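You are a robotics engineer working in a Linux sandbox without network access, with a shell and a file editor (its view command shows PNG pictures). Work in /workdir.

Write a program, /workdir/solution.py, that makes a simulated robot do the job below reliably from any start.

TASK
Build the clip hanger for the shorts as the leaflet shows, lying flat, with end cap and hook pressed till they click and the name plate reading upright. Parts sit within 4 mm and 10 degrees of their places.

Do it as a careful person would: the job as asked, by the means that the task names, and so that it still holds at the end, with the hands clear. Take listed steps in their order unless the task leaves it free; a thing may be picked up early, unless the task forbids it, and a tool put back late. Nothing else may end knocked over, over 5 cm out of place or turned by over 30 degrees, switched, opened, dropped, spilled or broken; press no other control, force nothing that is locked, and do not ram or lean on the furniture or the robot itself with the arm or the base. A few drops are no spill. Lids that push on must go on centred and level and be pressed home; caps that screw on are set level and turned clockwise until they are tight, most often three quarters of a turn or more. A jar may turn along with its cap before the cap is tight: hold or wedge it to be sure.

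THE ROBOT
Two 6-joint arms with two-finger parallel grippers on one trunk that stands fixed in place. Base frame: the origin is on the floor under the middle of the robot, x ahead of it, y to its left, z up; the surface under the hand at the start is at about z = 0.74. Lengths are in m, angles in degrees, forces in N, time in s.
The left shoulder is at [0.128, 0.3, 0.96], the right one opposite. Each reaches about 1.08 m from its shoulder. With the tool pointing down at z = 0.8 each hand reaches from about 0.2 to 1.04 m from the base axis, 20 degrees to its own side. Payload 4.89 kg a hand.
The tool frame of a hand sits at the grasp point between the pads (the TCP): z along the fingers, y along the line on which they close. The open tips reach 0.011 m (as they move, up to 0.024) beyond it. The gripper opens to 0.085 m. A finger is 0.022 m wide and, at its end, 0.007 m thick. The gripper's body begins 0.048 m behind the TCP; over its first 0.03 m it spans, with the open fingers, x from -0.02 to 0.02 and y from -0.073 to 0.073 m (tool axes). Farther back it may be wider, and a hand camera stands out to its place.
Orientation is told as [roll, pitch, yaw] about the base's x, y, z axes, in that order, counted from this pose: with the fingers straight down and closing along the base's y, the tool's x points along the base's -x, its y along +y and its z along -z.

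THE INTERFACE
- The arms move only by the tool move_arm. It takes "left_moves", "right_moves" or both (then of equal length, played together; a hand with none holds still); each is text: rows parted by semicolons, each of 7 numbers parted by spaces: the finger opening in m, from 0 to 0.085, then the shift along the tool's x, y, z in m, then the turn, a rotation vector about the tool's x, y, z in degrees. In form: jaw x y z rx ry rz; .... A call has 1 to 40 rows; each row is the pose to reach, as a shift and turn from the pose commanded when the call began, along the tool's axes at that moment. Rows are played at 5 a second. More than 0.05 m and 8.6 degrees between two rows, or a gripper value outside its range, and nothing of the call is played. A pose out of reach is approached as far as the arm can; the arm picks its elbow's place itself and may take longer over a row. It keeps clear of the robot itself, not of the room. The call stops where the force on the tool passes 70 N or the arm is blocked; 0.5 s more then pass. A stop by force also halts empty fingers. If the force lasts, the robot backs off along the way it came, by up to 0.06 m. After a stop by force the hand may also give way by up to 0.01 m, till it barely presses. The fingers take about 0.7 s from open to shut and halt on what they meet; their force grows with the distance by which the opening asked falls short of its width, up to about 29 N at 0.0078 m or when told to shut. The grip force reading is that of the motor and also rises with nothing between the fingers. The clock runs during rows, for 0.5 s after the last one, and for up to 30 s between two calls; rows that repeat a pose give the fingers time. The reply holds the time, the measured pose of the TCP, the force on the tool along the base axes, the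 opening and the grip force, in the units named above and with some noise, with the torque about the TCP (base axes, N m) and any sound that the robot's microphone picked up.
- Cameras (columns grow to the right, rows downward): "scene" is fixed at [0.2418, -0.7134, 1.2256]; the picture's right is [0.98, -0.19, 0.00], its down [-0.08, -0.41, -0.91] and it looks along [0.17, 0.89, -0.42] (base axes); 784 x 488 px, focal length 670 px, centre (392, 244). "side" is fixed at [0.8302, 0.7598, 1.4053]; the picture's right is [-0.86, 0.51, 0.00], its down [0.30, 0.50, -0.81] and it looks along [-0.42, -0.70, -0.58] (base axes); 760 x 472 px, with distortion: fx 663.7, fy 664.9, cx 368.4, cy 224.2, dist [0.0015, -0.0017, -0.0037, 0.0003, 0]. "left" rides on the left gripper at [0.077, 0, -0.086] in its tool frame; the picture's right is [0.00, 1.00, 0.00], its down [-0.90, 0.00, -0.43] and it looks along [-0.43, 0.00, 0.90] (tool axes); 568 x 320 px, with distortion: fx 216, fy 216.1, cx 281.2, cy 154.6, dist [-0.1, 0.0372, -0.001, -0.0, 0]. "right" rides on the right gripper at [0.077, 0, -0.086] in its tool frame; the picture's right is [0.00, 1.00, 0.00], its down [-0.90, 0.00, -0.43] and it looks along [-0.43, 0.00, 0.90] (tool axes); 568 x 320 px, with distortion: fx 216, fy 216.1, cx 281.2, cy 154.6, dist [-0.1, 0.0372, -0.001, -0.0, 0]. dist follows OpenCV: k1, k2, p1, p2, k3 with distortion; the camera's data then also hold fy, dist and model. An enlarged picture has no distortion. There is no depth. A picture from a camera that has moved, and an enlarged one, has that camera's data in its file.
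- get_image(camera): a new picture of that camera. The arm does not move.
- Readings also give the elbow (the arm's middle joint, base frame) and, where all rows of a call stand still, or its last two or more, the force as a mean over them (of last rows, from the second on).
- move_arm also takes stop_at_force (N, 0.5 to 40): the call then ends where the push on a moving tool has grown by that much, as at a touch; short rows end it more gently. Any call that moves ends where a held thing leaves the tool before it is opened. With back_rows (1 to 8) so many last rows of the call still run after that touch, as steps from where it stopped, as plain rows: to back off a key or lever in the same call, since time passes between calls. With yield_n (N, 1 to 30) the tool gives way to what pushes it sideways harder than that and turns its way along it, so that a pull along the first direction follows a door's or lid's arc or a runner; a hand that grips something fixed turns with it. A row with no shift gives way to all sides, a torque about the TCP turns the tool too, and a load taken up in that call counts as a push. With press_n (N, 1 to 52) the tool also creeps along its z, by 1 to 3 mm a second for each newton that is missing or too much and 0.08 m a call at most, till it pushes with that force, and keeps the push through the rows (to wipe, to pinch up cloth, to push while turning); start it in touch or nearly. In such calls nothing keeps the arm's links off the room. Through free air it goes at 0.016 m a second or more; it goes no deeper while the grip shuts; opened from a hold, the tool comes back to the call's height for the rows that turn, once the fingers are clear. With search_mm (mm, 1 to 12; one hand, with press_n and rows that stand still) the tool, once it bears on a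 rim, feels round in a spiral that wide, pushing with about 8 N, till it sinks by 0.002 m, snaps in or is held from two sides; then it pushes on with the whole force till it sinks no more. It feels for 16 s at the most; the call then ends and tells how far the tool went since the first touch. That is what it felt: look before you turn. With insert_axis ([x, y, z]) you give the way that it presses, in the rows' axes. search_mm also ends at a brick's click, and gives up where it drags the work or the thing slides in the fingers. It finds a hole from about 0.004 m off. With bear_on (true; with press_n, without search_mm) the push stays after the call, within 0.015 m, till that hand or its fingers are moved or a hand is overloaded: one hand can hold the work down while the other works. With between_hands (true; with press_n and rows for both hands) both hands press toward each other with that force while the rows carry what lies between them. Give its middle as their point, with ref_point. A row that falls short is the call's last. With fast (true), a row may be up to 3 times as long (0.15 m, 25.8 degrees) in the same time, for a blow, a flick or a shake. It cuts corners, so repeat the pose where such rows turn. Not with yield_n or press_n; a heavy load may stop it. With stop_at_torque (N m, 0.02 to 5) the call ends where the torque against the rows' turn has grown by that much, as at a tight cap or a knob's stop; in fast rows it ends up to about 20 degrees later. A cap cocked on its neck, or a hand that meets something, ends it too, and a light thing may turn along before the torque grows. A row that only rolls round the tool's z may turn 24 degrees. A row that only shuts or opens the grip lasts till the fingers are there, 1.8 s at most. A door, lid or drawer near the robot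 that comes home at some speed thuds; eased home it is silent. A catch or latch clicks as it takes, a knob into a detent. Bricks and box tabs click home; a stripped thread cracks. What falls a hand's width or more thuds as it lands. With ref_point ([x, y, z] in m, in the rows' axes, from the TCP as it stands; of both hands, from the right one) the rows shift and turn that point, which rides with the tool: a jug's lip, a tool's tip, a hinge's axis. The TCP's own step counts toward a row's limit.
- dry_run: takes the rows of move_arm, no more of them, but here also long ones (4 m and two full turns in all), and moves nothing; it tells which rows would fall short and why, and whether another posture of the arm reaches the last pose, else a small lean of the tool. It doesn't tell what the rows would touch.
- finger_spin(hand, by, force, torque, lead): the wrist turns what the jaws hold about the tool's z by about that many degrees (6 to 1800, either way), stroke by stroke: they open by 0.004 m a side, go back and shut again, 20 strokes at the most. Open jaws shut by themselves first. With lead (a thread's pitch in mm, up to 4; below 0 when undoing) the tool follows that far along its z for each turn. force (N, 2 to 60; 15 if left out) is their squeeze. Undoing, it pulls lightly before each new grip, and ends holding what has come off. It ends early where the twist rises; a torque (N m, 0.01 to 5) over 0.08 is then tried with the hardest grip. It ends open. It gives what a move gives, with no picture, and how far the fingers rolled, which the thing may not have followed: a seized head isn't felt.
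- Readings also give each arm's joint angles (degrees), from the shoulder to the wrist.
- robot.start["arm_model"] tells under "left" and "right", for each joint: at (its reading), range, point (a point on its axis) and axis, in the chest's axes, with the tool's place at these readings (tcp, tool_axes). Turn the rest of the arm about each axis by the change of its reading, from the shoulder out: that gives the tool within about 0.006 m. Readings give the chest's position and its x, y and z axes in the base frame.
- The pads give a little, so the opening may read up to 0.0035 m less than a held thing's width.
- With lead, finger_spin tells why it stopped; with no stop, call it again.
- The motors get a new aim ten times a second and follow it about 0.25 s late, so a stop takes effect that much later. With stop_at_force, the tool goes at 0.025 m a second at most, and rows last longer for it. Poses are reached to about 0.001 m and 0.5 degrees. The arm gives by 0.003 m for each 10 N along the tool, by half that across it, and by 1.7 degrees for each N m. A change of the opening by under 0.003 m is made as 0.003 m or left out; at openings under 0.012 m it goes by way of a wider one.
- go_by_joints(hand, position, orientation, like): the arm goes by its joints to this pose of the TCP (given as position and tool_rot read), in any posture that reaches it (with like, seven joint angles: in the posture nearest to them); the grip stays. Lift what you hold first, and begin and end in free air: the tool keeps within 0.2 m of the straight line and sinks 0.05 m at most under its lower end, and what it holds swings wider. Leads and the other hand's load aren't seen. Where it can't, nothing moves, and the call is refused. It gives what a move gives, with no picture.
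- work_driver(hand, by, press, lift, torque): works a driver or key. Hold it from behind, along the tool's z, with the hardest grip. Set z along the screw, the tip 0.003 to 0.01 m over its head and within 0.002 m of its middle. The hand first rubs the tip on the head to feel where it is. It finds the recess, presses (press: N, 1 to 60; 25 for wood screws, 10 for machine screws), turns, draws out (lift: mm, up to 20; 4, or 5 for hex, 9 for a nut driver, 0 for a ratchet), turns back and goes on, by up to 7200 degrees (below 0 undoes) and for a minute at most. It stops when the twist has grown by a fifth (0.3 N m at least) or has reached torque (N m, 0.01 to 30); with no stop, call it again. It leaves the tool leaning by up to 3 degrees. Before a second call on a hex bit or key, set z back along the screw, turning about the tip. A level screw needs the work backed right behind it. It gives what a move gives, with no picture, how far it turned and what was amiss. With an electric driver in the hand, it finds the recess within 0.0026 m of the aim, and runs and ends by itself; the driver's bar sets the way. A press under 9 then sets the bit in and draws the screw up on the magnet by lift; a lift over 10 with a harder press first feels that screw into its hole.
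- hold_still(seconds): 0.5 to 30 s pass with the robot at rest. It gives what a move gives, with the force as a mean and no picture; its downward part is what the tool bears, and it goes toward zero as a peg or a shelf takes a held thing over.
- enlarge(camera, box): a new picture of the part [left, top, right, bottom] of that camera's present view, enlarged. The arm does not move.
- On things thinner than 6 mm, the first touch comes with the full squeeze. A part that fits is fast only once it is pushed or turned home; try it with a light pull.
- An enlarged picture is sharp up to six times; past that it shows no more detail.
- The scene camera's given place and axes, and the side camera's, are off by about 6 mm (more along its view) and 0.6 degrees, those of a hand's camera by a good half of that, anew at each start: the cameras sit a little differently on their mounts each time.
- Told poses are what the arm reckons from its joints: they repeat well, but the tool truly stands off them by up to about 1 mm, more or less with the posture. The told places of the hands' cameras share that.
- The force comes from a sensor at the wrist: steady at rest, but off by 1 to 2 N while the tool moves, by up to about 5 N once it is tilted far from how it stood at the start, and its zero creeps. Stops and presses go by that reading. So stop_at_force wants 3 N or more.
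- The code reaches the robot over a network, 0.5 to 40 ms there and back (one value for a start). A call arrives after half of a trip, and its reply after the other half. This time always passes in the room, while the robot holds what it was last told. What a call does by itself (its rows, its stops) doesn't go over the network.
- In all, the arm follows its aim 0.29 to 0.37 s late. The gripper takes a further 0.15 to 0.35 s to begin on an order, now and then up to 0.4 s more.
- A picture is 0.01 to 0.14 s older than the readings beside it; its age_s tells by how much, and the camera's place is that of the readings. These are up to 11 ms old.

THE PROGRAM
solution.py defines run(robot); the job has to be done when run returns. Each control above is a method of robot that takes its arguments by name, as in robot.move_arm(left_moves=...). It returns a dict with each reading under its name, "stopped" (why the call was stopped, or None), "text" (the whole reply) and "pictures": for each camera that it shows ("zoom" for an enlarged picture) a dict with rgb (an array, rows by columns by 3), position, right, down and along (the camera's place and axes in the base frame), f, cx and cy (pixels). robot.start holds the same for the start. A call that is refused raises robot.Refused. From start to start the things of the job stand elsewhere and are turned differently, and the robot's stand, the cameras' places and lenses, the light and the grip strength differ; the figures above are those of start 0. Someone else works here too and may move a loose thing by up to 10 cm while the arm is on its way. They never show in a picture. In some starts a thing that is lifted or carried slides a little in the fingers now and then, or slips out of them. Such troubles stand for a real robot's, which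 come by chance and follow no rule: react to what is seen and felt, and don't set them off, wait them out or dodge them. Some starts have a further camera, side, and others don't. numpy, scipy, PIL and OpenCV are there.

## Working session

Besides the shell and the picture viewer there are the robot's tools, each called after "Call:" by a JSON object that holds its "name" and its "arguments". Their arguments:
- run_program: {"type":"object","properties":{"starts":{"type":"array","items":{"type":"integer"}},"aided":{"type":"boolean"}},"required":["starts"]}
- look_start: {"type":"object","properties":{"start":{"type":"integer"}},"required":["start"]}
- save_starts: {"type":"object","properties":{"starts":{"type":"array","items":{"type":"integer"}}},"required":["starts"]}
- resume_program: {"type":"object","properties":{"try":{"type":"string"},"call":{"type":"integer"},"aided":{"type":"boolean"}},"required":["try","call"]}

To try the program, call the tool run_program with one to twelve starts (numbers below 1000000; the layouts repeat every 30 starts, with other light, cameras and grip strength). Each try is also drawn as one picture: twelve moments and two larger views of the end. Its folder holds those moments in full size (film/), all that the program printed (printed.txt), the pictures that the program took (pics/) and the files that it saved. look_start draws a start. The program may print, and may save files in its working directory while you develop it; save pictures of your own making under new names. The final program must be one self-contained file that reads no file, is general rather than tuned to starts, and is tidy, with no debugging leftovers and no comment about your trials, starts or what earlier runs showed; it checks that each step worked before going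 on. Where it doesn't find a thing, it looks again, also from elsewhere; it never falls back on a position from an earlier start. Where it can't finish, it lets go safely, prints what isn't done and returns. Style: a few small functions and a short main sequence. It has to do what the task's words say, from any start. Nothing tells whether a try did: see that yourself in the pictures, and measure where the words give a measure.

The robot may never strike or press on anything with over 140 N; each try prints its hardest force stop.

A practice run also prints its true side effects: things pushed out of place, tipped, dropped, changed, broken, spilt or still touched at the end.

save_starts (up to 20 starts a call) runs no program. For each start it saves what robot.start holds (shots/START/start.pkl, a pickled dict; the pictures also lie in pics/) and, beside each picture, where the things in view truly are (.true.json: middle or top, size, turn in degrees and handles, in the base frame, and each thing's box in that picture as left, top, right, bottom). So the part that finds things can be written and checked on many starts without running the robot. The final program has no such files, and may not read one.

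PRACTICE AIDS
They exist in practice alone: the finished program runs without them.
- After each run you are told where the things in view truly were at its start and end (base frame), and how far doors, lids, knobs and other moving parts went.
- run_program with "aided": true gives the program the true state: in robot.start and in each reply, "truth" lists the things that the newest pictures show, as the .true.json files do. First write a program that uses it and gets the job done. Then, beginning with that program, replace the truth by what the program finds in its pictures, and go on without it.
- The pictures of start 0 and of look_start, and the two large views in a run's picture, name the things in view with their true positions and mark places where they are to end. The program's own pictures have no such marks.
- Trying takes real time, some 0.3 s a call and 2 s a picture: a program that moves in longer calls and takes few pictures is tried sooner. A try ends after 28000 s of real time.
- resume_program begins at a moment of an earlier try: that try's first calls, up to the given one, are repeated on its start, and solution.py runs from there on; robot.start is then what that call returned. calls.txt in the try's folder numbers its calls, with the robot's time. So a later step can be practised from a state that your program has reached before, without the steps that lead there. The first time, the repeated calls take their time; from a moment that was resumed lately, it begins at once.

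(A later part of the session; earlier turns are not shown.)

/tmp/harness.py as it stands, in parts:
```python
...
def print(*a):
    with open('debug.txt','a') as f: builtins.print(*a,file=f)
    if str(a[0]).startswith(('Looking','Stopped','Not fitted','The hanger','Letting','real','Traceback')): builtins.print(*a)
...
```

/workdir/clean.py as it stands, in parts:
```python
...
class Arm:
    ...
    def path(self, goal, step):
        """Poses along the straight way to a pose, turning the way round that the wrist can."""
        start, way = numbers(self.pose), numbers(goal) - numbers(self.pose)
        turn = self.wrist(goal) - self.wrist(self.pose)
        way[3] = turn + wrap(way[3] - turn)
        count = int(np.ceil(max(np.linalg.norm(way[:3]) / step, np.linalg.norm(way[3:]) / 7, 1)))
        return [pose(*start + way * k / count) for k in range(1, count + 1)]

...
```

```bash
cd /workdir && cat src/e_job.py
```

```text
# ---------------------------------------------------------------- the work place

class Bench:
    """The two arms, and what they know of the parts."""

    def __init__(self, robot):
        self.arms = self.left, self.right = Arm(robot, "left"), Arm(robot, "right")
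        self.troubles = Trouble, robot.Refused, ValueError      # the last comes of a fit that has nothing to go by
        self.parts = make_parts()
        self.frame = self.parts[0]
        self.frame.seated = True
        self.first = None       # pose at which the frame was first seen
        self.rests = []         # outlines of the blocks under the rod and the hook
        self.threaded = False   # whether the rod was let go of in the frame

    def named(self, name):
        return next(part for part in self.parts if part.name == name)

    def loose(self):
        return [part for part in self.parts if not part.seated]

    def others(self, part):
        return [other for other in self.parts if other is not part and other.place is not None]

    def obstacles(self, part):
        return [other.footprint() for other in self.others(part)] + self.rests * (part.colour != "metal")

    def rise(self, part):
        """How high over the mat a part lies: in its seat, on top of something, on the mat or beside it."""
        if part.seated:
            return part.seat[2, 3] + self.frame.rise
        middle = part.place[:3, 3]
        beside = (abs(at(inverse(self.right.mat), middle)) > MAT)[:2].any()
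        return part.rise + 2 * self.frame.rise * (room(self.obstacles(part), middle) < 0) - MAT[2] * beside

    def seat(self, part):
        return self.frame.place @ part.seat

    def zone(self, part):
        return at(self.frame.place, lifted(part.zone))

    def settle(self, part, place):
        """Notes where a part is; what is built in goes with the frame."""
        part.place = place
        for other in self.parts[1:] if part is self.frame else ():
            if other.seated:
                other.place = self.seat(other)

    def start_over(self):
        """Counts what only lies in the frame as loose again."""
        for part in self.parts[1:]:
            part.seated = False

    def alone(self, arm):
        """Gives an arm the whole mat to itself."""
        (self.left if arm is self.right else self.right).stand_by()
        return arm

    def nearest(self, part):
        """Both arms, that on the part's side first."""
        return self.arms if part.place[1, 3] > self.right.mat[1, 3] + 80 else self.arms[::-1]

    def clear(self):
        """Takes both hands off the work, an empty one first."""
        for arm in sorted(self.arms, key=lambda arm: arm.held):
            with suppress(*self.troubles):
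                arm.withdraw()


def survey(bench, shift):
    """Looks over the whole mat for the frame and all that is not built in."""
    views = [bench.alone(arm).look(arm.mat @ pose(x + shift, arm.side * 190 - shift), (135, 280), (-60, 0, 330))
             for arm in bench.arms for x in (-115, 115)]
    last = {part: part.place for part in bench.loose() if part.place is not None}
    for part in last:
        part.place = None
    for part in [bench.frame, *sorted(bench.loose(), key=lambda part: -np.ptp(part.outline))]:
        field = bench.right.mat @ pose(6, 0, part.rise)
        score, place = match(views, part, field, (254, 460), 2, part.turns(4), bench.others(part))
        if part in last and np.linalg.norm((place - last[part])[:2, 3]) > np.ptp(part.outline):
            # either it was moved, or something else looks like it
            there = match(views, part, last[part], abs(part.outline).max(axis=0) + 12, 2, [0], bench.others(part))
            place = there[1] if there[0] > max(score - 0.2, 0.5) else place
        bench.settle(part, place)
    right, left = bench.named("right clip"), bench.named("left clip")
    if not right.seated and not left.seated and right.place[1, 3] > left.place[1, 3]:
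        right.place, left.place = left.place, right.place
    if bench.first is None:
        bench.first = bench.frame.place
        bench.rests = [at(bench.named(name).place, lifted(box(x - 8, x + 8, -half, half)))
                       for name, x, half in (("rod", 90, 14), ("rod", -100, 14), ("hook", -45, 13), ("hook", 31, 33))]


def find(bench, arm, part):
    """Measures a part from close by. Wire, which may lie on its rests or off them, is seen from two sides."""
    spot = pose(*part.place[:2, 3], arm.mat[2, 3] + bench.rise(part))
    half = abs(part.footprint() - spot[:3, 3]).max(axis=0)[:2] + 22
    height = max(150, half[0] / 0.38, half[1] / 1.05)
    sides = (0.3, -0.3) if part.colour == "metal" else (0,)
    views = [bench.alone(arm).look(spot, half, height * (part.place[:3, 1] * side + [0, 0, 1])) for side in sides]
    large = np.ptp(part.outline) > 100
    turns = numbers(part.place)[3] + np.arange(-10, 10.1, 1) if large else part.turns(1.5)
    score, place = match(views, part, spot, half, 1 if large else 0.5, turns, bench.others(part))
    place, share = refine(views, part, place)
    if part.colour == "metal":
        leaning, better = refine(views, part, place, level=False)
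        if abs(at(leaning, lifted(part.outline))[:, 2] - spot[2, 3]).max() > 2.5:
            place, share = leaning, better
    place, agreement = right_way(views, part, place, bench.others(part))
    other_shape = part.name.endswith(("clip", "cap")) and max(score, share) < 0.75
    part.tipped = other_shape or part.name == "name plate" and agreement < 0.35
    plain = score > 0.25 and share > 0.5 and not part.tipped
    askew = score > 0.35 and not part.seated and np.linalg.norm((place - spot)[:3, 3]) < 15
    if not plain and not askew:
        raise Trouble(f"the {part.name} is not where it was")
    bench.settle(part, place)
    if part.name == "cube":
        find_hole(bench, arm, part, spot, half)


def find_hole(bench, arm, cube, spot, half):
    """Looks at the cube across its freest corner and lays its x along its hole. With the hole upright it has tipped."""
    place = max((cube.place @ pose(yaw=yaw) for yaw in (0, 90, 180, 270)),
                key=lambda turned: room(bench.obstacles(cube), at(turned, [(20, 8, 0), (8, 20, 0)])).min())
    sideways = spot @ pose(yaw=90 * arm.side)
    axis = hole_axis(arm.look(sideways, half, at(inverse(sideways) @ place, [70, 70, 150])), place)
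    cube.place = min((place @ pose(yaw=90 * axis + flip) for flip in (0, 180)),
                     key=lambda turned: distance(turned, bench.seat(cube)))
    cube.tipped = axis == 2


def check(bench, arm, part, slack):
    """Makes sure by a picture that a part lies in its seat, above all in line with the rod; else it counts as loose."""
    part.place, part.seated = bench.seat(part), True
    try:
        find(bench, arm, part)
        x, y, _, yaw = (numbers(inverse(bench.frame.place) @ part.place) - numbers(part.seat))[:4]
        swing = abs(np.radians(wrap(yaw, part.period))) * abs(part.outline).max()
        if np.hypot(x, y / 2) + swing > slack or part.tipped:
            raise Trouble(f"the {part.name} is off its place")
    except bench.troubles:
        part.seated = False
        raise


def shortfall(bench):
    """How far the rod is short of home, by how far it sticks out of the frame's hole; OUTSIDE if it isn't in it."""
    view = bench.right.look(bench.frame.place @ pose(-40, -250), (25, 250), (0, 0, 230))
    metal = likeness(view.sample(raster(bench.frame.place @ pose(-40, -328, yaw=-90), 175, 12, 1)), "metal")
    reach = np.argmax(np.cumsum(metal[:, 10:15].max(axis=1) - metal[:, [0, -1]].min(axis=1) - 0.5))
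    return reach - 16 if 8 < reach < OUTSIDE + 5 else OUTSIDE


# ---------------------------------------------------------------- handling

def finger_points(part, grip):
    """Points that the fingers sweep as they shut on a grip."""
    return at(part.place @ grip, [(x, side * (part.span(grip) / 2 + y), 0)
                                  for x in range(-PAD, PAD + 1, 2) for y in (0, 4, 9, 14) for side in (-1, 1)])


def best_grip(bench, arm, part, grips, goal):
    """Of these grips and their reverses, the one in reach that leaves fingers and wrist most room, and how much."""
    grips = [grip @ pose(yaw=flip) for grip in grips for flip in (0, 180)]
    gaps = room(bench.obstacles(part), np.array([finger_points(part, grip) for grip in grips]))
    spare = np.array([170 - max(abs(arm.wrist(place @ grip)) for place in (part.place, goal)) for grip in grips])
    misses = np.array([sum(distance(hand, part.place @ grip) < 6 for hand in arm.missed) for grip in grips])
    merits = np.minimum(gaps.min(axis=1), spare / 10).clip(max=3) - 1.5 * misses
    for n in np.argsort(-merits, kind="stable"):
        if spare[n] > 0 and arm.can(part.place @ grips[n]):
            return grips[n], merits[n]
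    return None, 0


def take(arm, part, grip):
    """Grips a part where it was last seen. Gives the hand's pose in the part's axes."""
    arm.grasp(part.place @ grip, part.span(grip))
    arm.origin = arm.pose
    x, _, z = at(inverse(part.place @ grip), arm.measured()[:3, 3])
    return grip @ pose(x, 0, z)


def fetch(bench, arm, part):
    """Takes a part as it has to be held for its seat, first laying it elsewhere where that can't be done."""
    for _ in range(5):
        find(bench, arm, part)
        grip, merit = best_grip(bench, arm, part, [part.grip], bench.seat(part))
        leaning = part.colour != "metal" and part.overlap(bench.obstacles(part)) > 3
        if merit > 0 and not part.tipped and not leaning:
            return take(arm, part, grip)
        lay_aside(bench, part)
    raise Trouble(f"the {part.name} does not lie as it has to be taken")


def free_spot(bench, part):
    """The nearest pose on the mat at which a part and the fingers round it are in reach and in the way of nothing."""
    spots = raster(bench.right.mat, MAT[0] - 50, MAT[1] - 40, 10).reshape(-1, 3)
    half = np.maximum(abs(part.outline).max(axis=0) + [5, 20], 25)
    too_near = [box(0, 370 if part.tipped else 270, -190, 300) * [1, arm.side] + arm.shoulder[:2] for arm in bench.arms]
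    too_far = [box(710, 1300, -900, 900)]
    taken = bench.obstacles(part) + [bench.zone(other) for other in bench.loose()] + too_near + too_far
    gaps = room(taken, spots[:, None] + raster(pose(yaw=90), *half, 5).reshape(-1, 3)).min(axis=1)
    return spots[np.argmax(50 * np.minimum(gaps, 15) - np.linalg.norm(spots - part.place[:3, 3], axis=1))][:2]


def any_grips(part):
    """Upright grips all along a part, the usual one first, and end to end if it is short."""
    size = abs(part.outline).max()
    along = sorted(np.linspace(-1, 1, 15) * min(size, 105), key=lambda x: abs(x - part.grip[0, 3]))
    across = [pose(x, y, 3 - part.rise) for x in along for y in (0, -3, 3)
              if cv2.pointPolygonTest(np.float32(part.outline), (x, 0), True) > -1]
    return across + [nudge @ pose(z=3 - part.rise, yaw=90) for nudge in pattern(y=5, yaw=12) if size < 30]


def lay_aside(bench, part):
    """Lays a part on a free spot, rolled over if it has tipped. Where no upright hand reaches it, a leaning one may."""
    upright = any_grips(part)
    leaning = [pose(z=5) @ grip @ pose(pitch=pitch) for pitch in (35, -35)
               for grip in sorted(upright, key=lambda grip: np.linalg.norm(grip[:2, 3]))]
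    for arm in bench.nearest(part):
        find(bench, arm, part)
        way = 1 if part.place[1, 0] > 0 else -1
        yaw = 90 * way if part.tipped or abs(part.outline).max() > 10 else 90 * round(numbers(part.place)[3] / 90)
        spot = pose(*free_spot(bench, part), arm.mat[2, 3] + part.rise, yaw)
        rolling = [pose(z=2, yaw=90, pitch=35 * way)] if part.tipped else []
        for grips, swing in ((rolling + upright, -2), (leaning, 0)):
            grip, _ = best_grip(bench, arm, part, grips, spot)
            if grip is not None:
                hand = spot @ take(arm, part, grip) @ pose(pitch=swing * numbers(grip)[4])
                arm.travel(pose(z=CARRY) @ hand)
                arm.put_down(hand)
                return bench.settle(part, spot)
    raise Trouble(f"neither hand can take the {part.name}")


def make_room(bench, part):
    """Lays aside the loose parts that are in the way of fitting this one."""
    for other in bench.loose():
        if other is not part and other.overlap([bench.zone(part)]) > 0:
            lay_aside(bench, other)


def straighten(bench):
    """Slides the frame back to where it first lay, if it was pushed so far that the rod's way into it is elsewhere."""
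    arm, frame, grip = bench.right, bench.frame, pose(29, 0, -5, 90)
    find(bench, arm, frame)
    if not bench.threaded and np.linalg.norm((frame.place - bench.first) @ [-40, -375, 0, 1]) > 40:
        arm.grasp(frame.place @ grip, 42)
        arm.origin = bench.first @ grip
        bench.start_over()
        arm.reach(arm.origin, step=5)
        arm.release()
        raise Trouble("the frame had been pushed askew")


def pattern(**steps):
    """Nudges that try no change of pose, then steps either way in two of its numbers."""
    counts = sorted(((a, b) for a in range(-2, 3) for b in range(-2, 3) if a * a + b * b <= 5), key=np.linalg.norm)
    return [pose(**{name: step * n for (name, step), n in zip(steps.items(), count)}) for count in counts]


def feel_in(arm, start, goal, nudges):
    """Moves the load from one pose of the hand to another; where it meets an edge, backs off and tries beside it."""
    way = (goal - start)[:3, 3] / np.linalg.norm((goal - start)[:3, 3])
    for nudge in nudges:
        short = max(0, (goal - arm.pose)[:3, 3] @ way)
        arm.reach(pose(*-short * way) @ goal @ nudge)
        if not arm.move(goal @ nudge, step=5, stop_at_force=5):
            return nudge
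        arm.reach(pose(*-3 * way) @ arm.pose)
    arm.reach(start, step=10)
    raise Trouble("the part does not go in")


def press(arm, start, goal):
    """Feels the load onto its hole or pin, and presses it on till it clicks."""
    way = (goal - start)[:3, 3] / np.linalg.norm((goal - start)[:3, 3])
    goal = goal @ feel_in(arm, start, pose(*-5 * way) @ goal, pattern(y=1.5, z=1.5))
    for depth in range(-2, 36, 2):
        stopped = arm.move(pose(*depth * way) @ goal, step=2, loaded=True)
        if "snap" in arm.reply.get("heard", ""):
            return arm.move(pose(*2 * way) @ goal, step=2, loaded=True)
        if stopped or abs(arm.read("force") @ way) > 32:
            break
    arm.move(start, step=2, loaded=True)
    raise Trouble("the part did not click")


# ---------------------------------------------------------------- the leaflet's steps

def set_in(bench, part):
    """Sets the sleeve, a clip, the cube or the name plate down in its seat; from right beside it, slides it there."""
    arm = bench.nearest(part)[0]
    find(bench, arm, bench.frame)
    hand = bench.seat(part) @ fetch(bench, arm, part)
    if distance(arm.pose, hand) < 8:
        arm.move(pose(z=1) @ hand, step=2, stop_at_force=5)
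    else:
        arm.travel(pose(z=15) @ hand, rest=2)
        early = 1.5 if part.seat[2, 3] else 7
        hand = hand @ feel_in(arm, arm.pose, pose(z=early) @ hand, pattern(x=0.8, y=0.8))
    arm.put_down(hand)
    check(bench, arm, part, 1.6)


def hold_down(bench):
    """The left fingers press the frame's left end to the mat."""
    bench.left.lower(bench.frame.place @ pose(-20, 144, 11), jaw=0, rest=3)
    bench.left.move(bench.left.pose, press_n=12, bear_on=True, rest=5)


def rod_at(bench, short):
    """The rod's pose this far short of home, a little high so that its head clears the mat."""
    return bench.seat(bench.named("rod")) @ pose(-short, z=1.2)


def start_rod(bench, rod):
    """Takes the rod by its middle, and feels it in halfway."""
    arm = bench.right
    for part in bench.parts[1:4]:
        check(bench, arm, part, 2.2)
    middle = fetch(bench, arm, rod)
    start = pose(z=-1.2) @ rod_at(bench, OUTSIDE) @ middle
    arm.travel(start)
    hold_down(bench)
    arm.lower(start, rest=2)
    try:
        feel_in(arm, start, rod_at(bench, HALFWAY) @ middle, pattern(yaw=0.5, pitch=0.5))
        arm.release()
    finally:
        bench.threaded = not arm.held


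def draw_out(bench, rod, short):
    """Draws the rod out of the frame by its middle, to be laid on a free spot and started anew."""
    arm = bench.right
    arm.grasp(pose(z=-3) @ rod_at(bench, short) @ rod.grip, rod.width)
    arm.reach(rod_at(bench, OUTSIDE) @ rod.grip, step=10)
    bench.threaded, rod.place = False, bench.seat(rod)
    rod.place = pose(*free_spot(bench, rod), arm.mat[2, 3] + rod.rise, 90)
    arm.origin = pose(z=-6) @ rod.place @ rod.grip
    raise Trouble("the rod does not go on from where it is")


def push_rod(bench, rod, short):
    """Pushes the rod home by its head, unless that hangs over the mat's edge or the rod sticks."""
    arm, head = bench.right, pose(-163.5, 0, -5.5)
    if short > MAT[1] - 180:
        draw_out(bench, rod, short)
    arm.grasp(pose(z=-1.2) @ rod_at(bench, short) @ head, 14)
    short = max(short, HALFWAY)
    try:
        nudge = feel_in(arm, rod_at(bench, short) @ head, rod_at(bench, 4) @ head, pattern(yaw=0.35, pitch=0.35))
    except Trouble:
        if arm.held:
            arm.release()
            draw_out(bench, rod, short)
        raise
    arm.move(rod_at(bench, -2) @ head @ nudge, step=2, stop_at_force=4)
    arm.release()


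def thread(bench, rod):
    """Slides the rod in from the right, or on from where it was left, while the left hand holds the frame down."""
    find(bench, bench.right, bench.frame)
    short = shortfall(bench) if bench.threaded else OUTSIDE
    bench.threaded = short < OUTSIDE
    if bench.threaded:
        hold_down(bench)
    else:
        start_rod(bench, rod)
    push_rod(bench, rod, HALFWAY if short == OUTSIDE else short)
    bench.left.rise()
    if shortfall(bench) > 7:
        raise Trouble("the rod is not home")
    rod.seated = True


def press_cap(bench, cap):
    """Presses the end cap on while the right fingers stand behind the rod's head."""
    arm, helper = bench.left, bench.right
    find(bench, arm, bench.frame)
    grip = fetch(bench, arm, cap)
    start = bench.seat(cap) @ pose(17) @ grip
    arm.travel(start)
    helper.lower(bench.frame.place @ pose(-40, -193, -5.5, 90), jaw=0, rest=3)
    helper.move(bench.frame.place @ pose(-40, -183, -5.5, 90), step=2, stop_at_force=5)
    arm.lower(start, rest=2)
    press(arm, start, bench.seat(cap) @ grip)
    cap.seated = True
    arm.release()
    helper.reach(helper.pose @ pose(-3))
    helper.rise()


def press_hook(bench, hook):
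    """Presses the hook in through the cube while the right fingers, leaning away, back the frame from inside."""
    arm, helper = bench.left, bench.right
    find(bench, arm, bench.frame)
    check(bench, arm, bench.named("cube"), 2.2)
    grip = fetch(bench, arm, hook)
    start = bench.seat(hook) @ pose(37) @ grip
    beside, against = (bench.frame.place @ pose(x, 0, -1.2, pitch=-35) for x in (-6, -1.5))
    arm.travel(start)
    helper.lower(beside, jaw=35)
    helper.move(against, step=2, stop_at_force=5)
    arm.lower(start, rest=2)
    press(arm, start, bench.seat(hook) @ grip)
    hook.seated = True
    arm.release()
    helper.reach(beside)
    helper.rise()


def build(bench):
    """Fits part after part. After trouble it puts back what it holds, looks again and goes on from what it sees."""
    steps = {"rod": thread, "end cap": press_cap, "hook": press_hook}
    failures = Counter()
    while bench.loose() and max(failures.values(), default=0) < 9:
        try:
            survey(bench, 25 * (sum(failures.values()) % 3))
            straighten(bench)
            for part in bench.loose():
                make_room(bench, part)
                steps.get(part.name, set_in)(bench, part)
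        except bench.troubles as trouble:
            print(f"Looking again: {trouble}")
            bench.clear()
            due = bench.loose()[0]
            failures[due] += 1
            if failures[due] % 3 == 0 and not bench.threaded:
                bench.start_over()


def run(robot):
    bench = Bench(robot)
    try:
        mat = bench.alone(bench.right).find_mat()
        for arm in bench.arms:
            bench.alone(arm).calibrate(mat)
        build(bench)
    except bench.troubles as trouble:
        print(f"Stopped: {trouble}")
    bench.clear()
    missing = ", ".join(part.name for part in bench.loose())
    print(f"Not fitted: {missing}" if missing else "The hanger is built.")
```

```bash
cd /workdir && cat /tmp/sv.py; cat src/t_place.py; cat src/z_debug.py; ls runs | tail -30
```

```text
import sys,pickle,numpy as np,cv2,re
sys.path.insert(0,'/workdir')
from clean import *
out=[]
for a in sys.argv[2:]:
    run,i=a.split(':'); i=int(i)
    L=pickle.load(open(f'runs/{run}/log.pkl','rb'))
    views=[View(p,m) for p,m in L['pics'][i:i+4]]
    mat=L['finds'][0][6]
    f=raster(mat@pose(0,0,8),330,620,1.5)
    im=np.nan_to_num(mosaic(views,f))[::-1,::-1].clip(0,255).astype(np.uint8).copy()
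    cv2.rectangle(im,(int((620-460)/1.5),int((330-260)/1.5)),(int((620+460)/1.5),int((330+248)/1.5)),(255,255,0),1)
    cv2.putText(im,a,(5,20),0,0.6,(255,255,0),2)
    out.append(im)
while len(out)%2: out.append(out[0]*0)
cv2.imwrite(sys.argv[1],np.vstack([np.hstack(out[i:i+2]) for i in range(0,len(out),2)])[...,::-1])

# ---- practice harness: first puts loose parts beside a shoulder or off the mat
_build=build
def build(bench):
    rng=np.random.default_rng(int(bench.left.robot.start['pictures']['scene']['rgb'].sum()))
    survey(bench,0)
    mat=bench.right.mat
    slots={-1:['near','off'],1:['near','off']}
    for k in slots: rng.shuffle(slots[k])
    for name,side in (('name plate',-1),('right clip',-1),('left clip',1),('end cap',1)):
        part=bench.named(name); arm=bench.right if side<0 else bench.left
        kind=slots[side].pop()
        if kind=='near' and mat[0,3]>490: kind='off'
        if name=='end cap' and kind=='off' and rng.random()<0.6: continue
        try:
            find(bench,arm,part)
            for _ in range(60):
                if kind=='near':
                    spot=pose(rng.uniform(max(240,mat[0,3]-190),310),side*rng.uniform(280,440),arm.mat[2,3]+part.rise,rng.uniform(0,360))
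                    if abs(spot[1,3]-mat[1,3])>330: spot[2,3]-=6*(abs(spot[1,3]-mat[1,3])>340)
                    grips=[pose(z=8-part.rise,yaw=a,pitch=p) for a in (0,90) for p in (35,-35)]
                else:
                    spot=pose(max(400,mat[0,3]-150)+rng.uniform(0,150),mat[1,3]+side*rng.uniform(345,400),arm.mat[2,3]+part.rise-6,rng.uniform(0,360))
                    grips=[pose(z=3-part.rise)]
                if room(bench.obstacles(part),spot[:3,3])<55: continue
                grips=[g@pose(yaw=f) for g in grips for f in (0,180)]
                grips=[g for g in grips if max(abs(arm.wrist(spot@g)),abs(arm.wrist(part.place@g)))<165 and room(bench.obstacles(part),finger_points(part,g)).min()>2 and arm.can(spot@g) and arm.can(part.place@g)]
                if grips:
                    hand=spot@take(arm,part,grips[0]); arm.travel(pose(z=CARRY)@hand); arm.put_down(hand); bench.settle(part,spot)
                    builtins.print('placed',name,kind,np.round(numbers(spot)[:4])); print('PLACED',name,kind,numbers(spot))
                    break
        except bench.troubles as e:
            builtins.print('harness',name,e); bench.clear()
    bench.clear()
    for part in bench.loose(): part.place=None
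    _build(bench)

# ================= debugging aids (not part of the final program)
import pickle, time, traceback
np.set_printoptions(suppress=True, precision=1, linewidth=200)
NAME={'frame':'wooden hanger frame','sleeve':'non-slip sleeve','rod':'hanger rod','right clip':'waistband clip','left clip':'waistband clip','hook':'swivel hook','end cap':'rod end cap','cube':'size cube','name plate':'name plate'}
LOG={'finds':[],'truth':{}}
VERBOSE=True
import builtins
def print(*a):
    with open('debug.txt','a') as f: builtins.print(*a,file=f)
    if str(a[0]).startswith(('Looking','Stopped','Not fitted','The hanger','Letting','real','Traceback')): builtins.print(*a)
def _note(r):
    if isinstance(r,dict) and r.get('truth'):
        LOG['last']=r['truth']
def _true(part,truth):
    c=[t for t in truth if t['name']==NAME[part.name]]
    if not c: return None
    return min(c,key=lambda t:np.linalg.norm(np.array(t['centre'][:2])*1000-part.place[:2,3]))
def _tstr(t): return 'unseen' if t is None else f"{np.array(t['centre'])*1000} yaw {t['yaw']} tilt {t['tilt']} z {np.array(t['foot_top_z'])*1000}"
_move=Arm.move
def move(self,goal,**k):
    r=_move(self,goal,**k); _note(self.reply); LOG['n']=LOG.get('n',0)+1
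    e=numbers(inverse(goal)@self.measured())
    if not k.get('loaded') and 'press_n' not in k and (np.linalg.norm(self.read('force'))>5 or (k.get('rest',1) and np.linalg.norm(e[:3])>2.5 and not r)):
        print(f"   AUDIT t{self.reply['t']:.0f} {self.name} {numbers(goal)} err {e} F {self.read('force')} T {np.array2string(self.read('torque'),precision=2)} {k} {traceback.extract_stack()[-3].name}/{traceback.extract_stack()[-2].name} | {self.reply['text'][:120]!r}")
    if r or k.get('loaded') or 'heard' in self.reply or 'press_n' in k or (VERBOSE and ('stop_at_force' in k or k.get('jaw')==0)):
        print(f"      t{self.reply['t']:.0f} {self.name} {numbers(goal)} err {np.array2string(e,precision=2)} F {self.read('force')} T {np.array2string(self.read('torque'),precision=2)} w {self.opening():.1f} {self.reply.get('heard','')} {str(r)[:70] if r else ''}")
    return r
Arm.move=move
_pic=Arm.picture
def picture(self,points):
    rb=self.robot
    class R:
        def enlarge(_,**k):
            r=rb.enlarge(**k); _note(r); LOG.setdefault('pics',[]).append((r['pictures']['zoom'],self.mount)); return r
    self.robot=R()
    try: return _pic(self,points)
    finally: self.robot=rb
Arm.picture=picture
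_match,_refine=match,refine
def match(*a):
    r=_match(*a); LOG['score']=r[0]
    if a[4]==2: print(f'   survey {a[1].name} {r[0]:.2f} {numbers(r[1])[[0,1,3]]}')
    return r
_rw=right_way
def right_way(*a):
    r=_rw(*a); LOG["agree"]=r[1]; return r
def refine(*a,**k):
    r=_refine(*a,**k); LOG.setdefault('ref',[]).append(r); return r
_find=find
def find(bench,arm,part):
    LOG['ref']=[]; n=len(LOG.get('pics',[])); before=part.place
    try: _find(bench,arm,part)
    finally:
        t=_true(part,LOG.get('last',[]))
        print(f"  find {part.name} ({arm.name}) pic {n} sc {LOG.get("score",0):.2f} ag {LOG.get("agree",0):.2f}{" TIPPED" if part.tipped else ""}",*[f'{numbers(p)} {s:.2f}' for p,s in LOG['ref']],'| true',_tstr(t), '| seat err', numbers(inverse(bench.frame.place@part.seat)@part.place)[[0,1,3]] if part.seated and part is not bench.frame else '')
        LOG['finds'].append((part.name,arm.name,n,len(LOG.get('pics',[])),before,part.place,arm.mat,t,part.seated,[(o.name,o.place) for o in bench.others(part)]))
_sf=shortfall
def shortfall(bench):
    r=_sf(bench); t=[t for t in LOG.get('last',[]) if t['name']=='hanger rod']
    tr=-(inverse(bench.frame.place@bench.named('rod').seat)@np.append(1000*np.array(t[0]['centre']),1))[0] if t else None
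    print(f"  shortfall pic {len(LOG['pics'])-1} {r} true {tr}"); LOG.setdefault('short',[]).append((len(LOG['pics'])-1,bench.frame.place,r,tr)); return r
_cal=Arm.calibrate
def calibrate(self,mat):
    _cal(self,mat); print(self.name,'mount',np.round(numbers(self.mount),2).tolist(),'mat',np.round(numbers(self.mat),2).tolist())
Arm.calibrate=calibrate
def _wrap(name):
    f=globals()[name]
    def g(bench,*a):
        p=[x for x in a if isinstance(x,Part)]
        print(f"{name} {p[0].name if p else ''} t={bench.right.reply['t']:.0f}/{bench.left.reply['t']:.0f}")
        return f(bench,*a)
    globals()[name]=g
for n in ('set_in','thread','press_cap','press_hook','lay_aside','survey'): _wrap(n)
_run=run
def run(robot):
    t0=time.time()
    try: _run(robot)
    except Exception: print(traceback.format_exc()[-600:]); builtins.print(traceback.format_exc()[-400:])
    print('real',round(time.time()-t0),'moves',LOG.get('n'),'pics',len(LOG.get('pics',[])))
    pickle.dump(LOG,open('log.pkl','wb'))
049_start28
049_start29
050_start0
050_start1
050_start2
050_start4
051_start15
051_start2
051_start20
051_start23
051_start25
051_start26
051_start27
051_start28
051_start50
051_start58
051_start7
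051_start88
052_start390
052_start391
052_start393
052_start394
052_start395
052_start397
052_start399
052_start401
052_start406
052_start412
052_start416
052_start418
```

```bash
cd /workdir && python3 /tmp/sv.py /tmp/sv1.png 052_start399:98 052_start391:106
```

```text
(no output)
```

View /tmp/sv1.png

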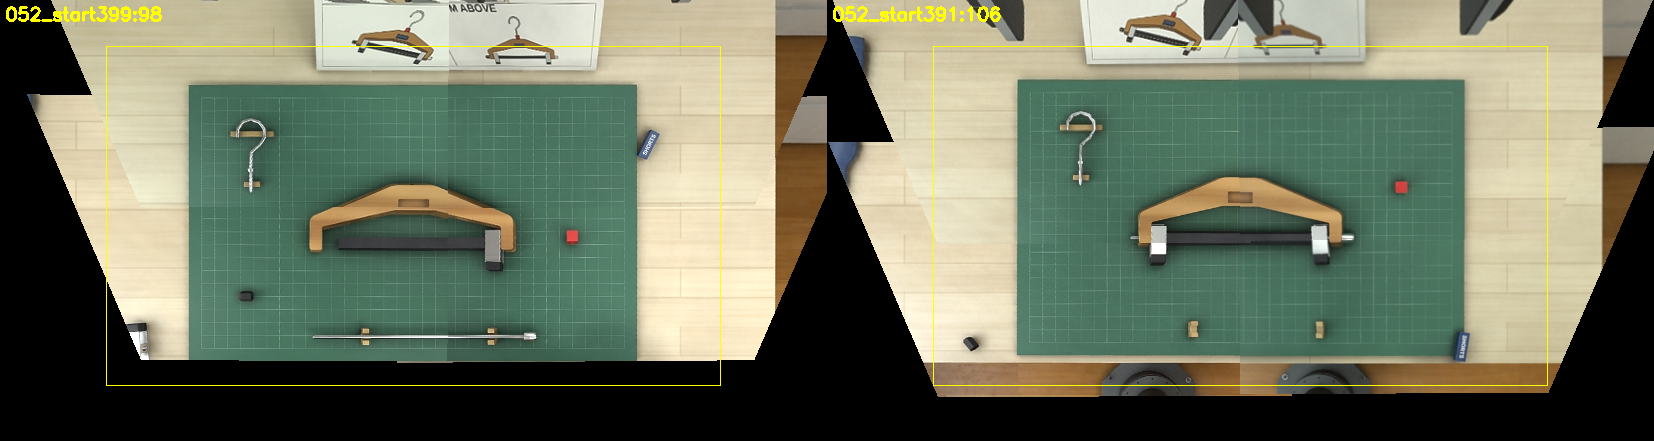

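```bash
cd /workdir && for s in 399 391; do echo == $s; grep -n -E "PLACED|survey|Looking|Stopped|Not fit" runs/052_start$s/debug.txt | head -70; done
```

```text
== 399
3:survey  t=46/30
4:   survey frame 0.92 [442.  -20.   -0.1]
5:   survey rod 0.75 [262.  -37.8  89.9]
6:   survey sleeve 0.92 [316.    8.2  89.9]
7:   survey hook 0.77 [532.3 219.9  -0.1]
8:   survey right clip 0.92 [548.4 281.9  37.4]
9:   survey left clip 0.55 [546.   -2.1  44.9]
10:   survey name plate 0.68 [ 343.7 -239.9 -117.1]
11:   survey end cap 0.70 [322.3 230.1  67.4]
12:   survey cube 0.76 [ 409.7 -260.    89.9]
17:PLACED name plate off [ 548.8 -377.1  745.4  -29.     0.     0. ]
22:PLACED right clip near [ 277.1 -393.5  747.4   66.4    0.     0. ]
27:PLACED left clip near [ 250.7  396.7  747.1 -175.6    0.     0. ]
28:survey  t=131/159
29:   survey frame 0.92 [442.  -20.   -0.1]
30:   survey rod 0.76 [262.  -37.8  89.9]
31:   survey sleeve 0.90 [316.    8.2  89.9]
32:   survey hook 0.78 [532.3 219.9  -0.1]
33:   survey right clip 0.87 [ 277.5 -385.8   67.4]
34:   survey left clip 0.45 [ 203.9 -107.7   89.9]
35:   survey name plate 0.50 [ 547.5 -372.1  -27.1]
36:   survey end cap 0.70 [ 322.3  230.1 -112.6]
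37:   survey cube 0.78 [ 409.7 -260.    89.9]
64:Looking again: the left clip is not where it was
65:survey  t=278/167
66:   survey frame 0.75 [442.  -20.    1.4]
67:   survey rod 0.75 [262.  -37.8  89.9]
68:   survey hook 0.74 [532.3 219.9  -0.1]
69:   survey left clip 0.35 [ 667.7 -266.3  -90.1]
70:   survey left clip -0.18 [ 207.9 -111.7   89.9]
71:   survey name plate 0.53 [ 547.5 -372.1  -27.1]
72:   survey end cap 0.74 [ 322.3  230.1 -112.6]
73:   survey cube 0.72 [ 405.7 -260.    89.9]
78:Looking again: the left clip is not where it was
79:survey  t=315/286
80:   survey frame 0.50 [438.  -20.   -0.1]
81:   survey rod 0.74 [262.  -37.8  89.9]
82:   survey hook 0.73 [534.3 219.9  -0.1]
83:   survey left clip 0.37 [ 669.7 -266.3  -90.1]
84:   survey name plate 0.53 [ 549.5 -372.1  152.9]
85:   survey end cap 0.78 [322.3 230.1  67.4]
86:   survey cube 0.82 [ 407.7 -260.    89.9]
91:Looking again: the left clip is not where it was
92:survey  t=352/323
93:   survey frame 0.85 [442.  -20.   -0.1]
94:   survey rod 0.76 [262.  -37.8  89.9]
95:   survey sleeve 0.63 [400.  -16.   89.9]
96:   survey hook 0.77 [532.3 219.9  -0.1]
97:   survey right clip 0.88 [ 389.8 -143.9    7.4]
98:   survey left clip 0.47 [ 203.9 -109.7   89.9]
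99:   survey left clip 0.33 [ 665.7 -266.3   89.9]
100:   survey name plate 0.54 [ 547.5 -372.1  -27.1]
101:   survey end cap 0.69 [322.3 230.1  67.4]
102:   survey cube 0.78 [ 407.7 -260.    89.9]
128:Looking again: the left clip is not where it was
129:survey  t=462/360
130:   survey frame 0.74 [442.  -20.    1.4]
131:   survey rod 0.76 [262.  -37.8  89.9]
132:   survey hook 0.76 [532.3 219.9  -0.1]
133:   survey left clip 0.35 [ 667.7 -266.3  -90.1]
134:   survey left clip -0.18 [ 207.9 -113.7   89.9]
135:   survey name plate 0.52 [ 547.5 -372.1  152.9]
136:   survey end cap 0.73 [ 322.3  230.1 -112.6]
137:   survey cube 0.76 [ 407.7 -260.    89.9]
142:Looking again: the left clip is not where it was
143:survey  t=497/470
144:   survey frame 0.49 [438.  -20.   -0.1]
145:   survey rod 0.75 [262.  -35.8  89.9]
146:   survey hook 0.74 [534.3 219.9  -0.1]
147:   survey left clip 0.36 [ 669.7 -266.3  -90.1]
== 391
3:survey  t=47/31
4:   survey frame 0.90 [490.  -20.    0.2]
5:   survey rod 0.88 [312.1 -36.5  90.2]
6:   survey sleeve 0.93 [365.9   9.7  90.2]
7:   survey hook 0.81 [581.2 220.3   0.2]
8:   survey right clip 0.68 [ 389.1 -372.3   45.2]
9:   survey left clip 0.62 [431.  305.9 -74.8]
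10:   survey name plate 0.62 [ 539.  -331.8  135.2]
11:   survey end cap 0.74 [371.2 229.7  67.7]
12:   survey cube 0.68 [ 462.7 -258.    90.2]
17:PLACED name plate near [ 287.  -352.1  752.7  171.5    0.     0. ]
22:PLACED right clip off [ 510.9 -401.5  748.7  -52.1    0.     0. ]
30:PLACED end cap near [291.6 391.3 745.8  37.3   0.    0. ]
31:survey  t=127/172
32:   survey frame 0.91 [490.  -20.    0.2]
33:   survey rod 0.89 [312.1 -36.5  90.2]
34:   survey sleeve 0.95 [365.9   9.7  90.2]
35:   survey hook 0.81 [581.2 220.3   0.2]
36:   survey right clip 0.84 [ 513.2 -395.9  -52.3]
37:   survey left clip 0.34 [458.9 317.9   0.2]
38:   survey name plate 0.61 [ 287.  -350.6  171.2]
39:   survey end cap 0.35 [290.7 387.4  45.2]
40:   survey cube 0.69 [ 458.8 -260.1   90.2]
55:Looking again: the right hand lost its load
56:survey  t=252/181
57:   survey frame 0.85 [492.  -19.9   0.2]
58:   survey rod 0.88 [312.1 -36.5  90.2]
59:   survey hook 0.80 [581.2 220.3   0.2]
60:   survey right clip 0.82 [ 466.6 -200.   -29.8]
61:   survey right clip 0.00 [ 505.  -402.4  -50.4]
62:   survey left clip 0.44 [452.9 321.9  22.7]
63:   survey name plate 0.60 [ 287.  -350.6  171.2]
64:   survey end cap 0.22 [ 252.6 -220.7 -112.3]
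65:   survey end cap 0.14 [292.1 386.   45.2]
66:   survey cube 0.71 [ 456.8 -260.1   90.2]
117:Looking again: the end cap is not where it was
118:survey  t=479/491
119:   survey frame 0.49 [494.  -23.9  -2.8]
120:   survey hook 0.76 [583.3 218.3   0.2]
121:   survey name plate 0.26 [ 297.  -352.6  171.2]
122:   survey end cap 0.57 [413.6 103.8  67.7]
123:   survey end cap -1.02 [ 260.5 -217.4   67.7]
124:   survey cube 0.83 [ 526.8 -259.8   90.2]
129:Looking again: the end cap is not where it was
130:survey  t=520/531
131:   survey frame 0.84 [490.  -20.    0.2]
132:   survey hook 0.80 [581.2 220.3   0.2]
133:   survey name plate 0.61 [ 287.  -350.6  171.2]
134:   survey end cap 0.30 [ 290.7  385.4 -157.3]
135:   survey end cap 0.00 [ 409.2  103.5 -112.3]
136:   survey cube 0.83 [ 526.8 -259.8   90.2]
146:Looking again: the left hand did not get where it should: out of reach
149:survey  t=558/597
150:   survey frame 0.84 [492.  -19.9   0.2]
151:   survey hook 0.78 [581.2 220.3   0.2]
152:   survey name plate 0.63 [ 287.  -350.6  171.2]
153:   survey end cap 0.23 [ 252.6 -220.7 -134.8]
154:   survey end cap 0.15 [290.2 389.8  38.9]
155:   survey cube 0.81 [ 526.8 -259.8   90.2]
160:Looking again: the end cap is not where it was
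161:survey  t=626/639
162:   survey frame 0.49 [492.  -19.9   1.7]
163:   survey hook 0.74 [581.2 220.3   0.2]
164:   survey name plate 0.28 [ 295.  -352.6  171.2]
165:   survey end cap 0.12 [440.1 -52.1  67.7]
166:   survey end cap -0.93 [ 261.1 -220.7   45.2]
167:   survey cube 0.82 [ 526.8 -261.8   90.2]
172:Looking again: the end cap is not where it was
173:survey  t=668/680
174:   survey frame 0.85 [490.  -20.    0.2]
```

```bash
cd /workdir && sed -n 60,92p runs/052_start399/debug.txt | cut -c1-220; python3 - <<'E'
import pickle,numpy as np,sys
sys.path.insert(0,'/workdir')
from clean import *
L=pickle.load(open('runs/052_start399/log.pkl','rb'))
for i,(p,m) in enumerate(L['pics'][28:75],28):
    print(i,np.round(1000*np.array(p['position'])),p['rgb'].shape,round(p['f']))
E
```

```text
  find right clip (right) pic 32 sc 0.97 ag 0.76 [ 390.2 -143.1  753.4    0.1   -0.    -0. ] 0.97 | true [ 389. -143.  754.] yaw -90.0 tilt 0 z [746. 762.] | seat err [ 0.2 -0.2  0.1]
set_in left clip t=268/167
  find frame (right) pic 33 sc 0.91 ag 1.00 [439.9 -20.3 753.4  -0.1  -0.    0. ] 0.86 | true [440. -20. 754.] yaw -90.0 tilt 90 z [746. 762.] | seat err 
  find left clip (right) pic 34 sc 0.28 ag 0.08 TIPPED [196.1 -92.8 747.4 -90.1  -0.   -0. ] 0.37 | true [ 389. -143.  754.] yaw -90.0 tilt 0 z [746. 762.] | seat err 
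Looking again: the left clip is not where it was
survey  t=278/167
   survey frame 0.75 [442.  -20.    1.4]
   survey rod 0.75 [262.  -37.8  89.9]
   survey hook 0.74 [532.3 219.9  -0.1]
   survey left clip 0.35 [ 667.7 -266.3  -90.1]
   survey left clip -0.18 [ 207.9 -111.7   89.9]
   survey name plate 0.53 [ 547.5 -372.1  -27.1]
   survey end cap 0.74 [ 322.3  230.1 -112.6]
   survey cube 0.72 [ 405.7 -260.    89.9]
  find frame (right) pic 39 sc 0.92 ag 1.00 [440.  -19.8 753.4  -0.1  -0.   -0. ] 0.94 | true [440. -20. 754.] yaw -90.0 tilt 90 z [746. 762.] | seat err 
set_in left clip t=305/286
  find frame (right) pic 40 sc 0.91 ag 1.00 [440.1 -20.7 753.4  -0.1  -0.    0. ] 0.88 | true [440. -20. 754.] yaw -90.0 tilt 90 z [746. 762.] | seat err 
  find left clip (right) pic 41 sc 0.29 ag 0.07 TIPPED [ 675.4 -268.2  747.4  -90.2   -0.     0. ] 0.44 | true [ 389. -143.  754.] yaw -90.0 tilt 0 z [746. 762.] | seat err 
Looking again: the left clip is not where it was
survey  t=315/286
   survey frame 0.50 [438.  -20.   -0.1]
   survey rod 0.74 [262.  -37.8  89.9]
   survey hook 0.73 [534.3 219.9  -0.1]
   survey left clip 0.37 [ 669.7 -266.3  -90.1]
   survey name plate 0.53 [ 549.5 -372.1  152.9]
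   survey end cap 0.78 [322.3 230.1  67.4]
   survey cube 0.82 [ 407.7 -260.    89.9]
  find frame (right) pic 46 sc 0.90 ag 1.00 [440.2 -20.3 753.4  -0.1  -0.    0. ] 0.91 | true [440. -20. 754.] yaw -90.0 tilt 90 z [746. 762.] | seat err 
set_in left clip t=342/323
  find frame (right) pic 47 sc 0.91 ag 1.00 [440.  -20.2 753.4  -0.1  -0.   -0. ] 0.88 | true [440. -20. 754.] yaw -90.0 tilt 90 z [746. 762.] | seat err 
  find left clip (right) pic 48 sc 0.28 ag 0.07 TIPPED [ 675.7 -268.   747.4  -90.3   -0.     0. ] 0.45 | true [ 389. -143.  754.] yaw -90.0 tilt 0 z [746. 762.] | seat err 
Looking again: the left clip is not where it was
survey  t=352/323
28 [440. -20. 944.] (319, 568, 3) 270
29 [ 278. -386.  909.] (319, 568, 3) 554
30 [ 277. -394.  909.] (319, 568, 3) 550
31 [ 475. -323.  908.] (319, 568, 3) 702
32 [ 389. -144.  908.] (319, 568, 3) 450
33 [439. -20. 943.] (319, 568, 3) 268
34 [ 204. -107.  909.] (319, 568, 3) 734
35 [ 287.  143. 1075.] (319, 568, 3) 272
36 [ 517.  142. 1074.] (319, 568, 3) 272
37 [ 286. -237. 1076.] (319, 568, 3) 272
38 [ 516. -237. 1075.] (319, 568, 3) 272
39 [442. -20. 953.] (319, 568, 3) 282
40 [440. -20. 944.] (319, 568, 3) 269
41 [ 668. -267. 1024.] (319, 568, 3) 1270
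42 [ 311.  118. 1075.] (319, 568, 3) 272
43 [ 542.  118. 1074.] (319, 568, 3) 271
44 [ 311. -262. 1075.] (319, 568, 3) 271
45 [ 541. -262. 1075.] (319, 568, 3) 271
46 [438. -20. 944.] (319, 568, 3) 269
47 [440. -20. 944.] (319, 568, 3) 270
48 [ 669. -268. 1028.] (319, 568, 3) 1270
49 [ 261.  168. 1074.] (319, 568, 3) 272
50 [ 492.  167. 1075.] (319, 568, 3) 272
51 [ 261. -213. 1076.] (319, 568, 3) 272
52 [ 491. -213. 1075.] (319, 568, 3) 272
53 [442. -20. 943.] (319, 568, 3) 269
54 [ 390. -144.  908.] (319, 568, 3) 438
55 [440. -21. 944.] (319, 568, 3) 270
56 [400. -16. 909.] (319, 568, 3) 306
57 [400. -21. 908.] (319, 568, 3) 305
58 [440. -20. 943.] (319, 568, 3) 269
59 [316. -62. 908.] (319, 568, 3) 702
60 [ 390. -143.  908.] (319, 568, 3) 450
61 [440. -20. 943.] (319, 568, 3) 268
62 [ 204. -109.  908.] (319, 568, 3) 725
63 [ 287.  143. 1073.] (319, 568, 3) 271
64 [ 517.  143. 1074.] (319, 568, 3) 272
65 [ 286. -237. 1075.] (319, 568, 3) 272
66 [ 516. -238. 1074.] (319, 568, 3) 272
67 [442. -20. 952.] (319, 568, 3) 281
68 [440. -20. 944.] (319, 568, 3) 270
69 [ 667. -266. 1024.] (319, 568, 3) 1247
70 [ 312.  119. 1075.] (319, 568, 3) 272
71 [ 542.  118. 1074.] (319, 568, 3) 272
72 [ 310. -262. 1075.] (319, 568, 3) 272
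73 [ 541. -262. 1076.] (319, 568, 3) 272
74 [437. -20. 943.] (319, 568, 3) 269
```

```bash
cd /workdir && python3 /tmp/sv.py /tmp/sv1.png 052_start399:35 052_start399:42 052_start399:49 052_start391:106
```

```text
(no output)
```

View /tmp/sv1.png

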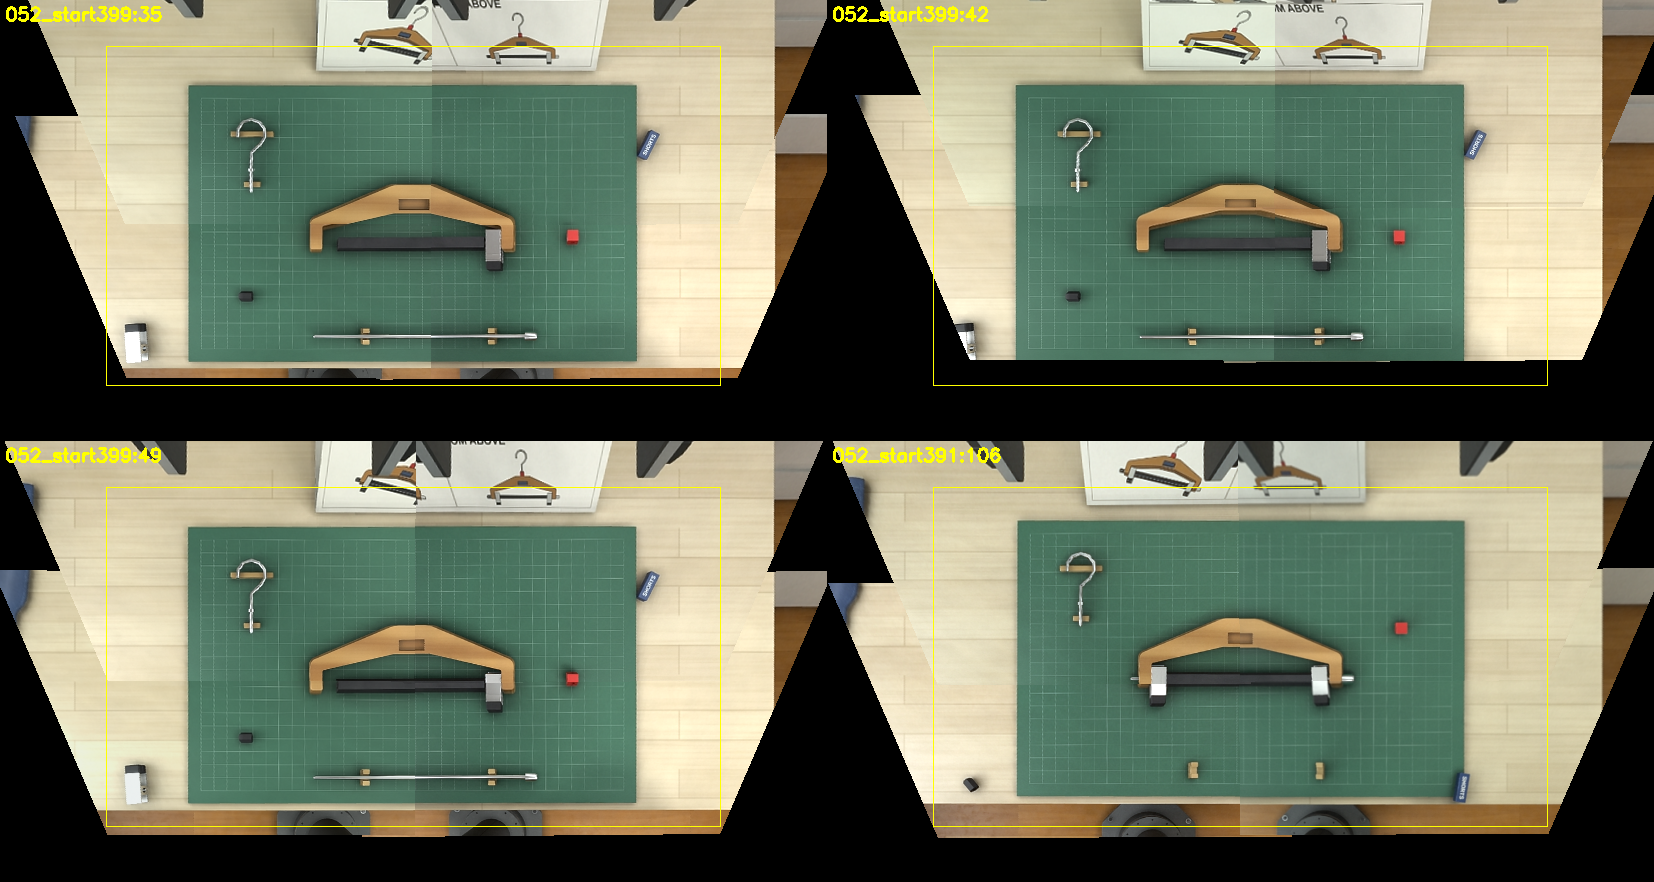

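```bash
cd /workdir && ls shots | tr '\n' ' '; python3 - <<'E'
import json,glob,numpy as np
np.set_printoptions(suppress=True,precision=0,linewidth=200)
for s in range(30):
    T={}
    for f in glob.glob(f'shots/{s}/pics/*.true.json')+glob.glob(f'shots/{s}/*.true.json'):
        d=json.load(open(f)); d=d if isinstance(d,list) else d.get('things',d)
        for t in d:
            c=t.get('centre') or t.get('middle')
            if c: T[(t['name'],tuple(np.round(np.array(c[:2])*200)))]=np.array(c)*1000
    if not T: continue
    mat=[v for k,v in T.items() if 'mat' in k[0]]
    fr=[v for k,v in T.items() if 'frame' in k[0]][0]
    m=mat[0] if mat else fr
    print(s,'mat' if mat else 'fr',m[:2],' '.join(f"{k[0].split()[-1]}{(v-m)[:2]}" for k,v in T.items() if k[0].split()[-1] in('clip','cap','cube','plate')))
E
```

```text
0 1 10 11 12 13 14 15 16 17 18 19 2 3 4 5 6 7 8 9 0 fr [440.  80.] clip[-67. 208.] clip[-214. -155.] cube[ -30. -240.] plate[ 137. -295.] cap[-118.  250.]
1 fr [490. -20.] clip[-57. 331.] clip[-101. -357.] cube[ -30. -240.] plate[  49. -313.] cap[-118.  250.]
2 fr [490.  30.] clip[-185.  275.] clip[ 169. -189.] cube[ -30. -240.] plate[ -14. -189.] cap[-118.  250.]
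3 fr [490.  30.] clip[160. 137.] clip[  23. -229.] cube[ -30. -240.] plate[  17. -335.] cap[-118.  250.]
4 fr [590. -70.] clip[ 53. 331.] clip[ 143. -129.] cube[ -30. -240.] plate[ 103. -272.] cap[-118.  250.]
5 fr [440. -20.] clip[159. 313.] clip[  84. -209.] cube[ -30. -240.] plate[ 162. -158.] cap[-118.  250.]
6 fr [490. -70.] clip[ 68. 323.] clip[ 105. -189.] cube[ -30. -240.] plate[ 175. -179.] cap[-118.  250.]
7 fr [440.  30.] clip[100. 122.] clip[-171. -301.] cube[ -30. -240.] plate[ -88. -198.] cap[-118.  250.]
8 fr [490.  30.] clip[-169.  215.] clip[  28. -293.] cube[ -30. -240.] plate[ 153. -204.] cap[-118.  250.]
9 fr [440. -20.] clip[110. 303.] clip[107.  13.] cube[ -30. -240.] plate[ -96. -220.] cap[-118.  250.]
10 fr [490. -20.] clip[-116.  356.] clip[ -21. -184.] cube[ -30. -240.] plate[  62. -212.] cap[-118.  250.]Traceback (most recent call last):
  File "<stdin>", line 12, in <module>
IndexError: list index out of range
```

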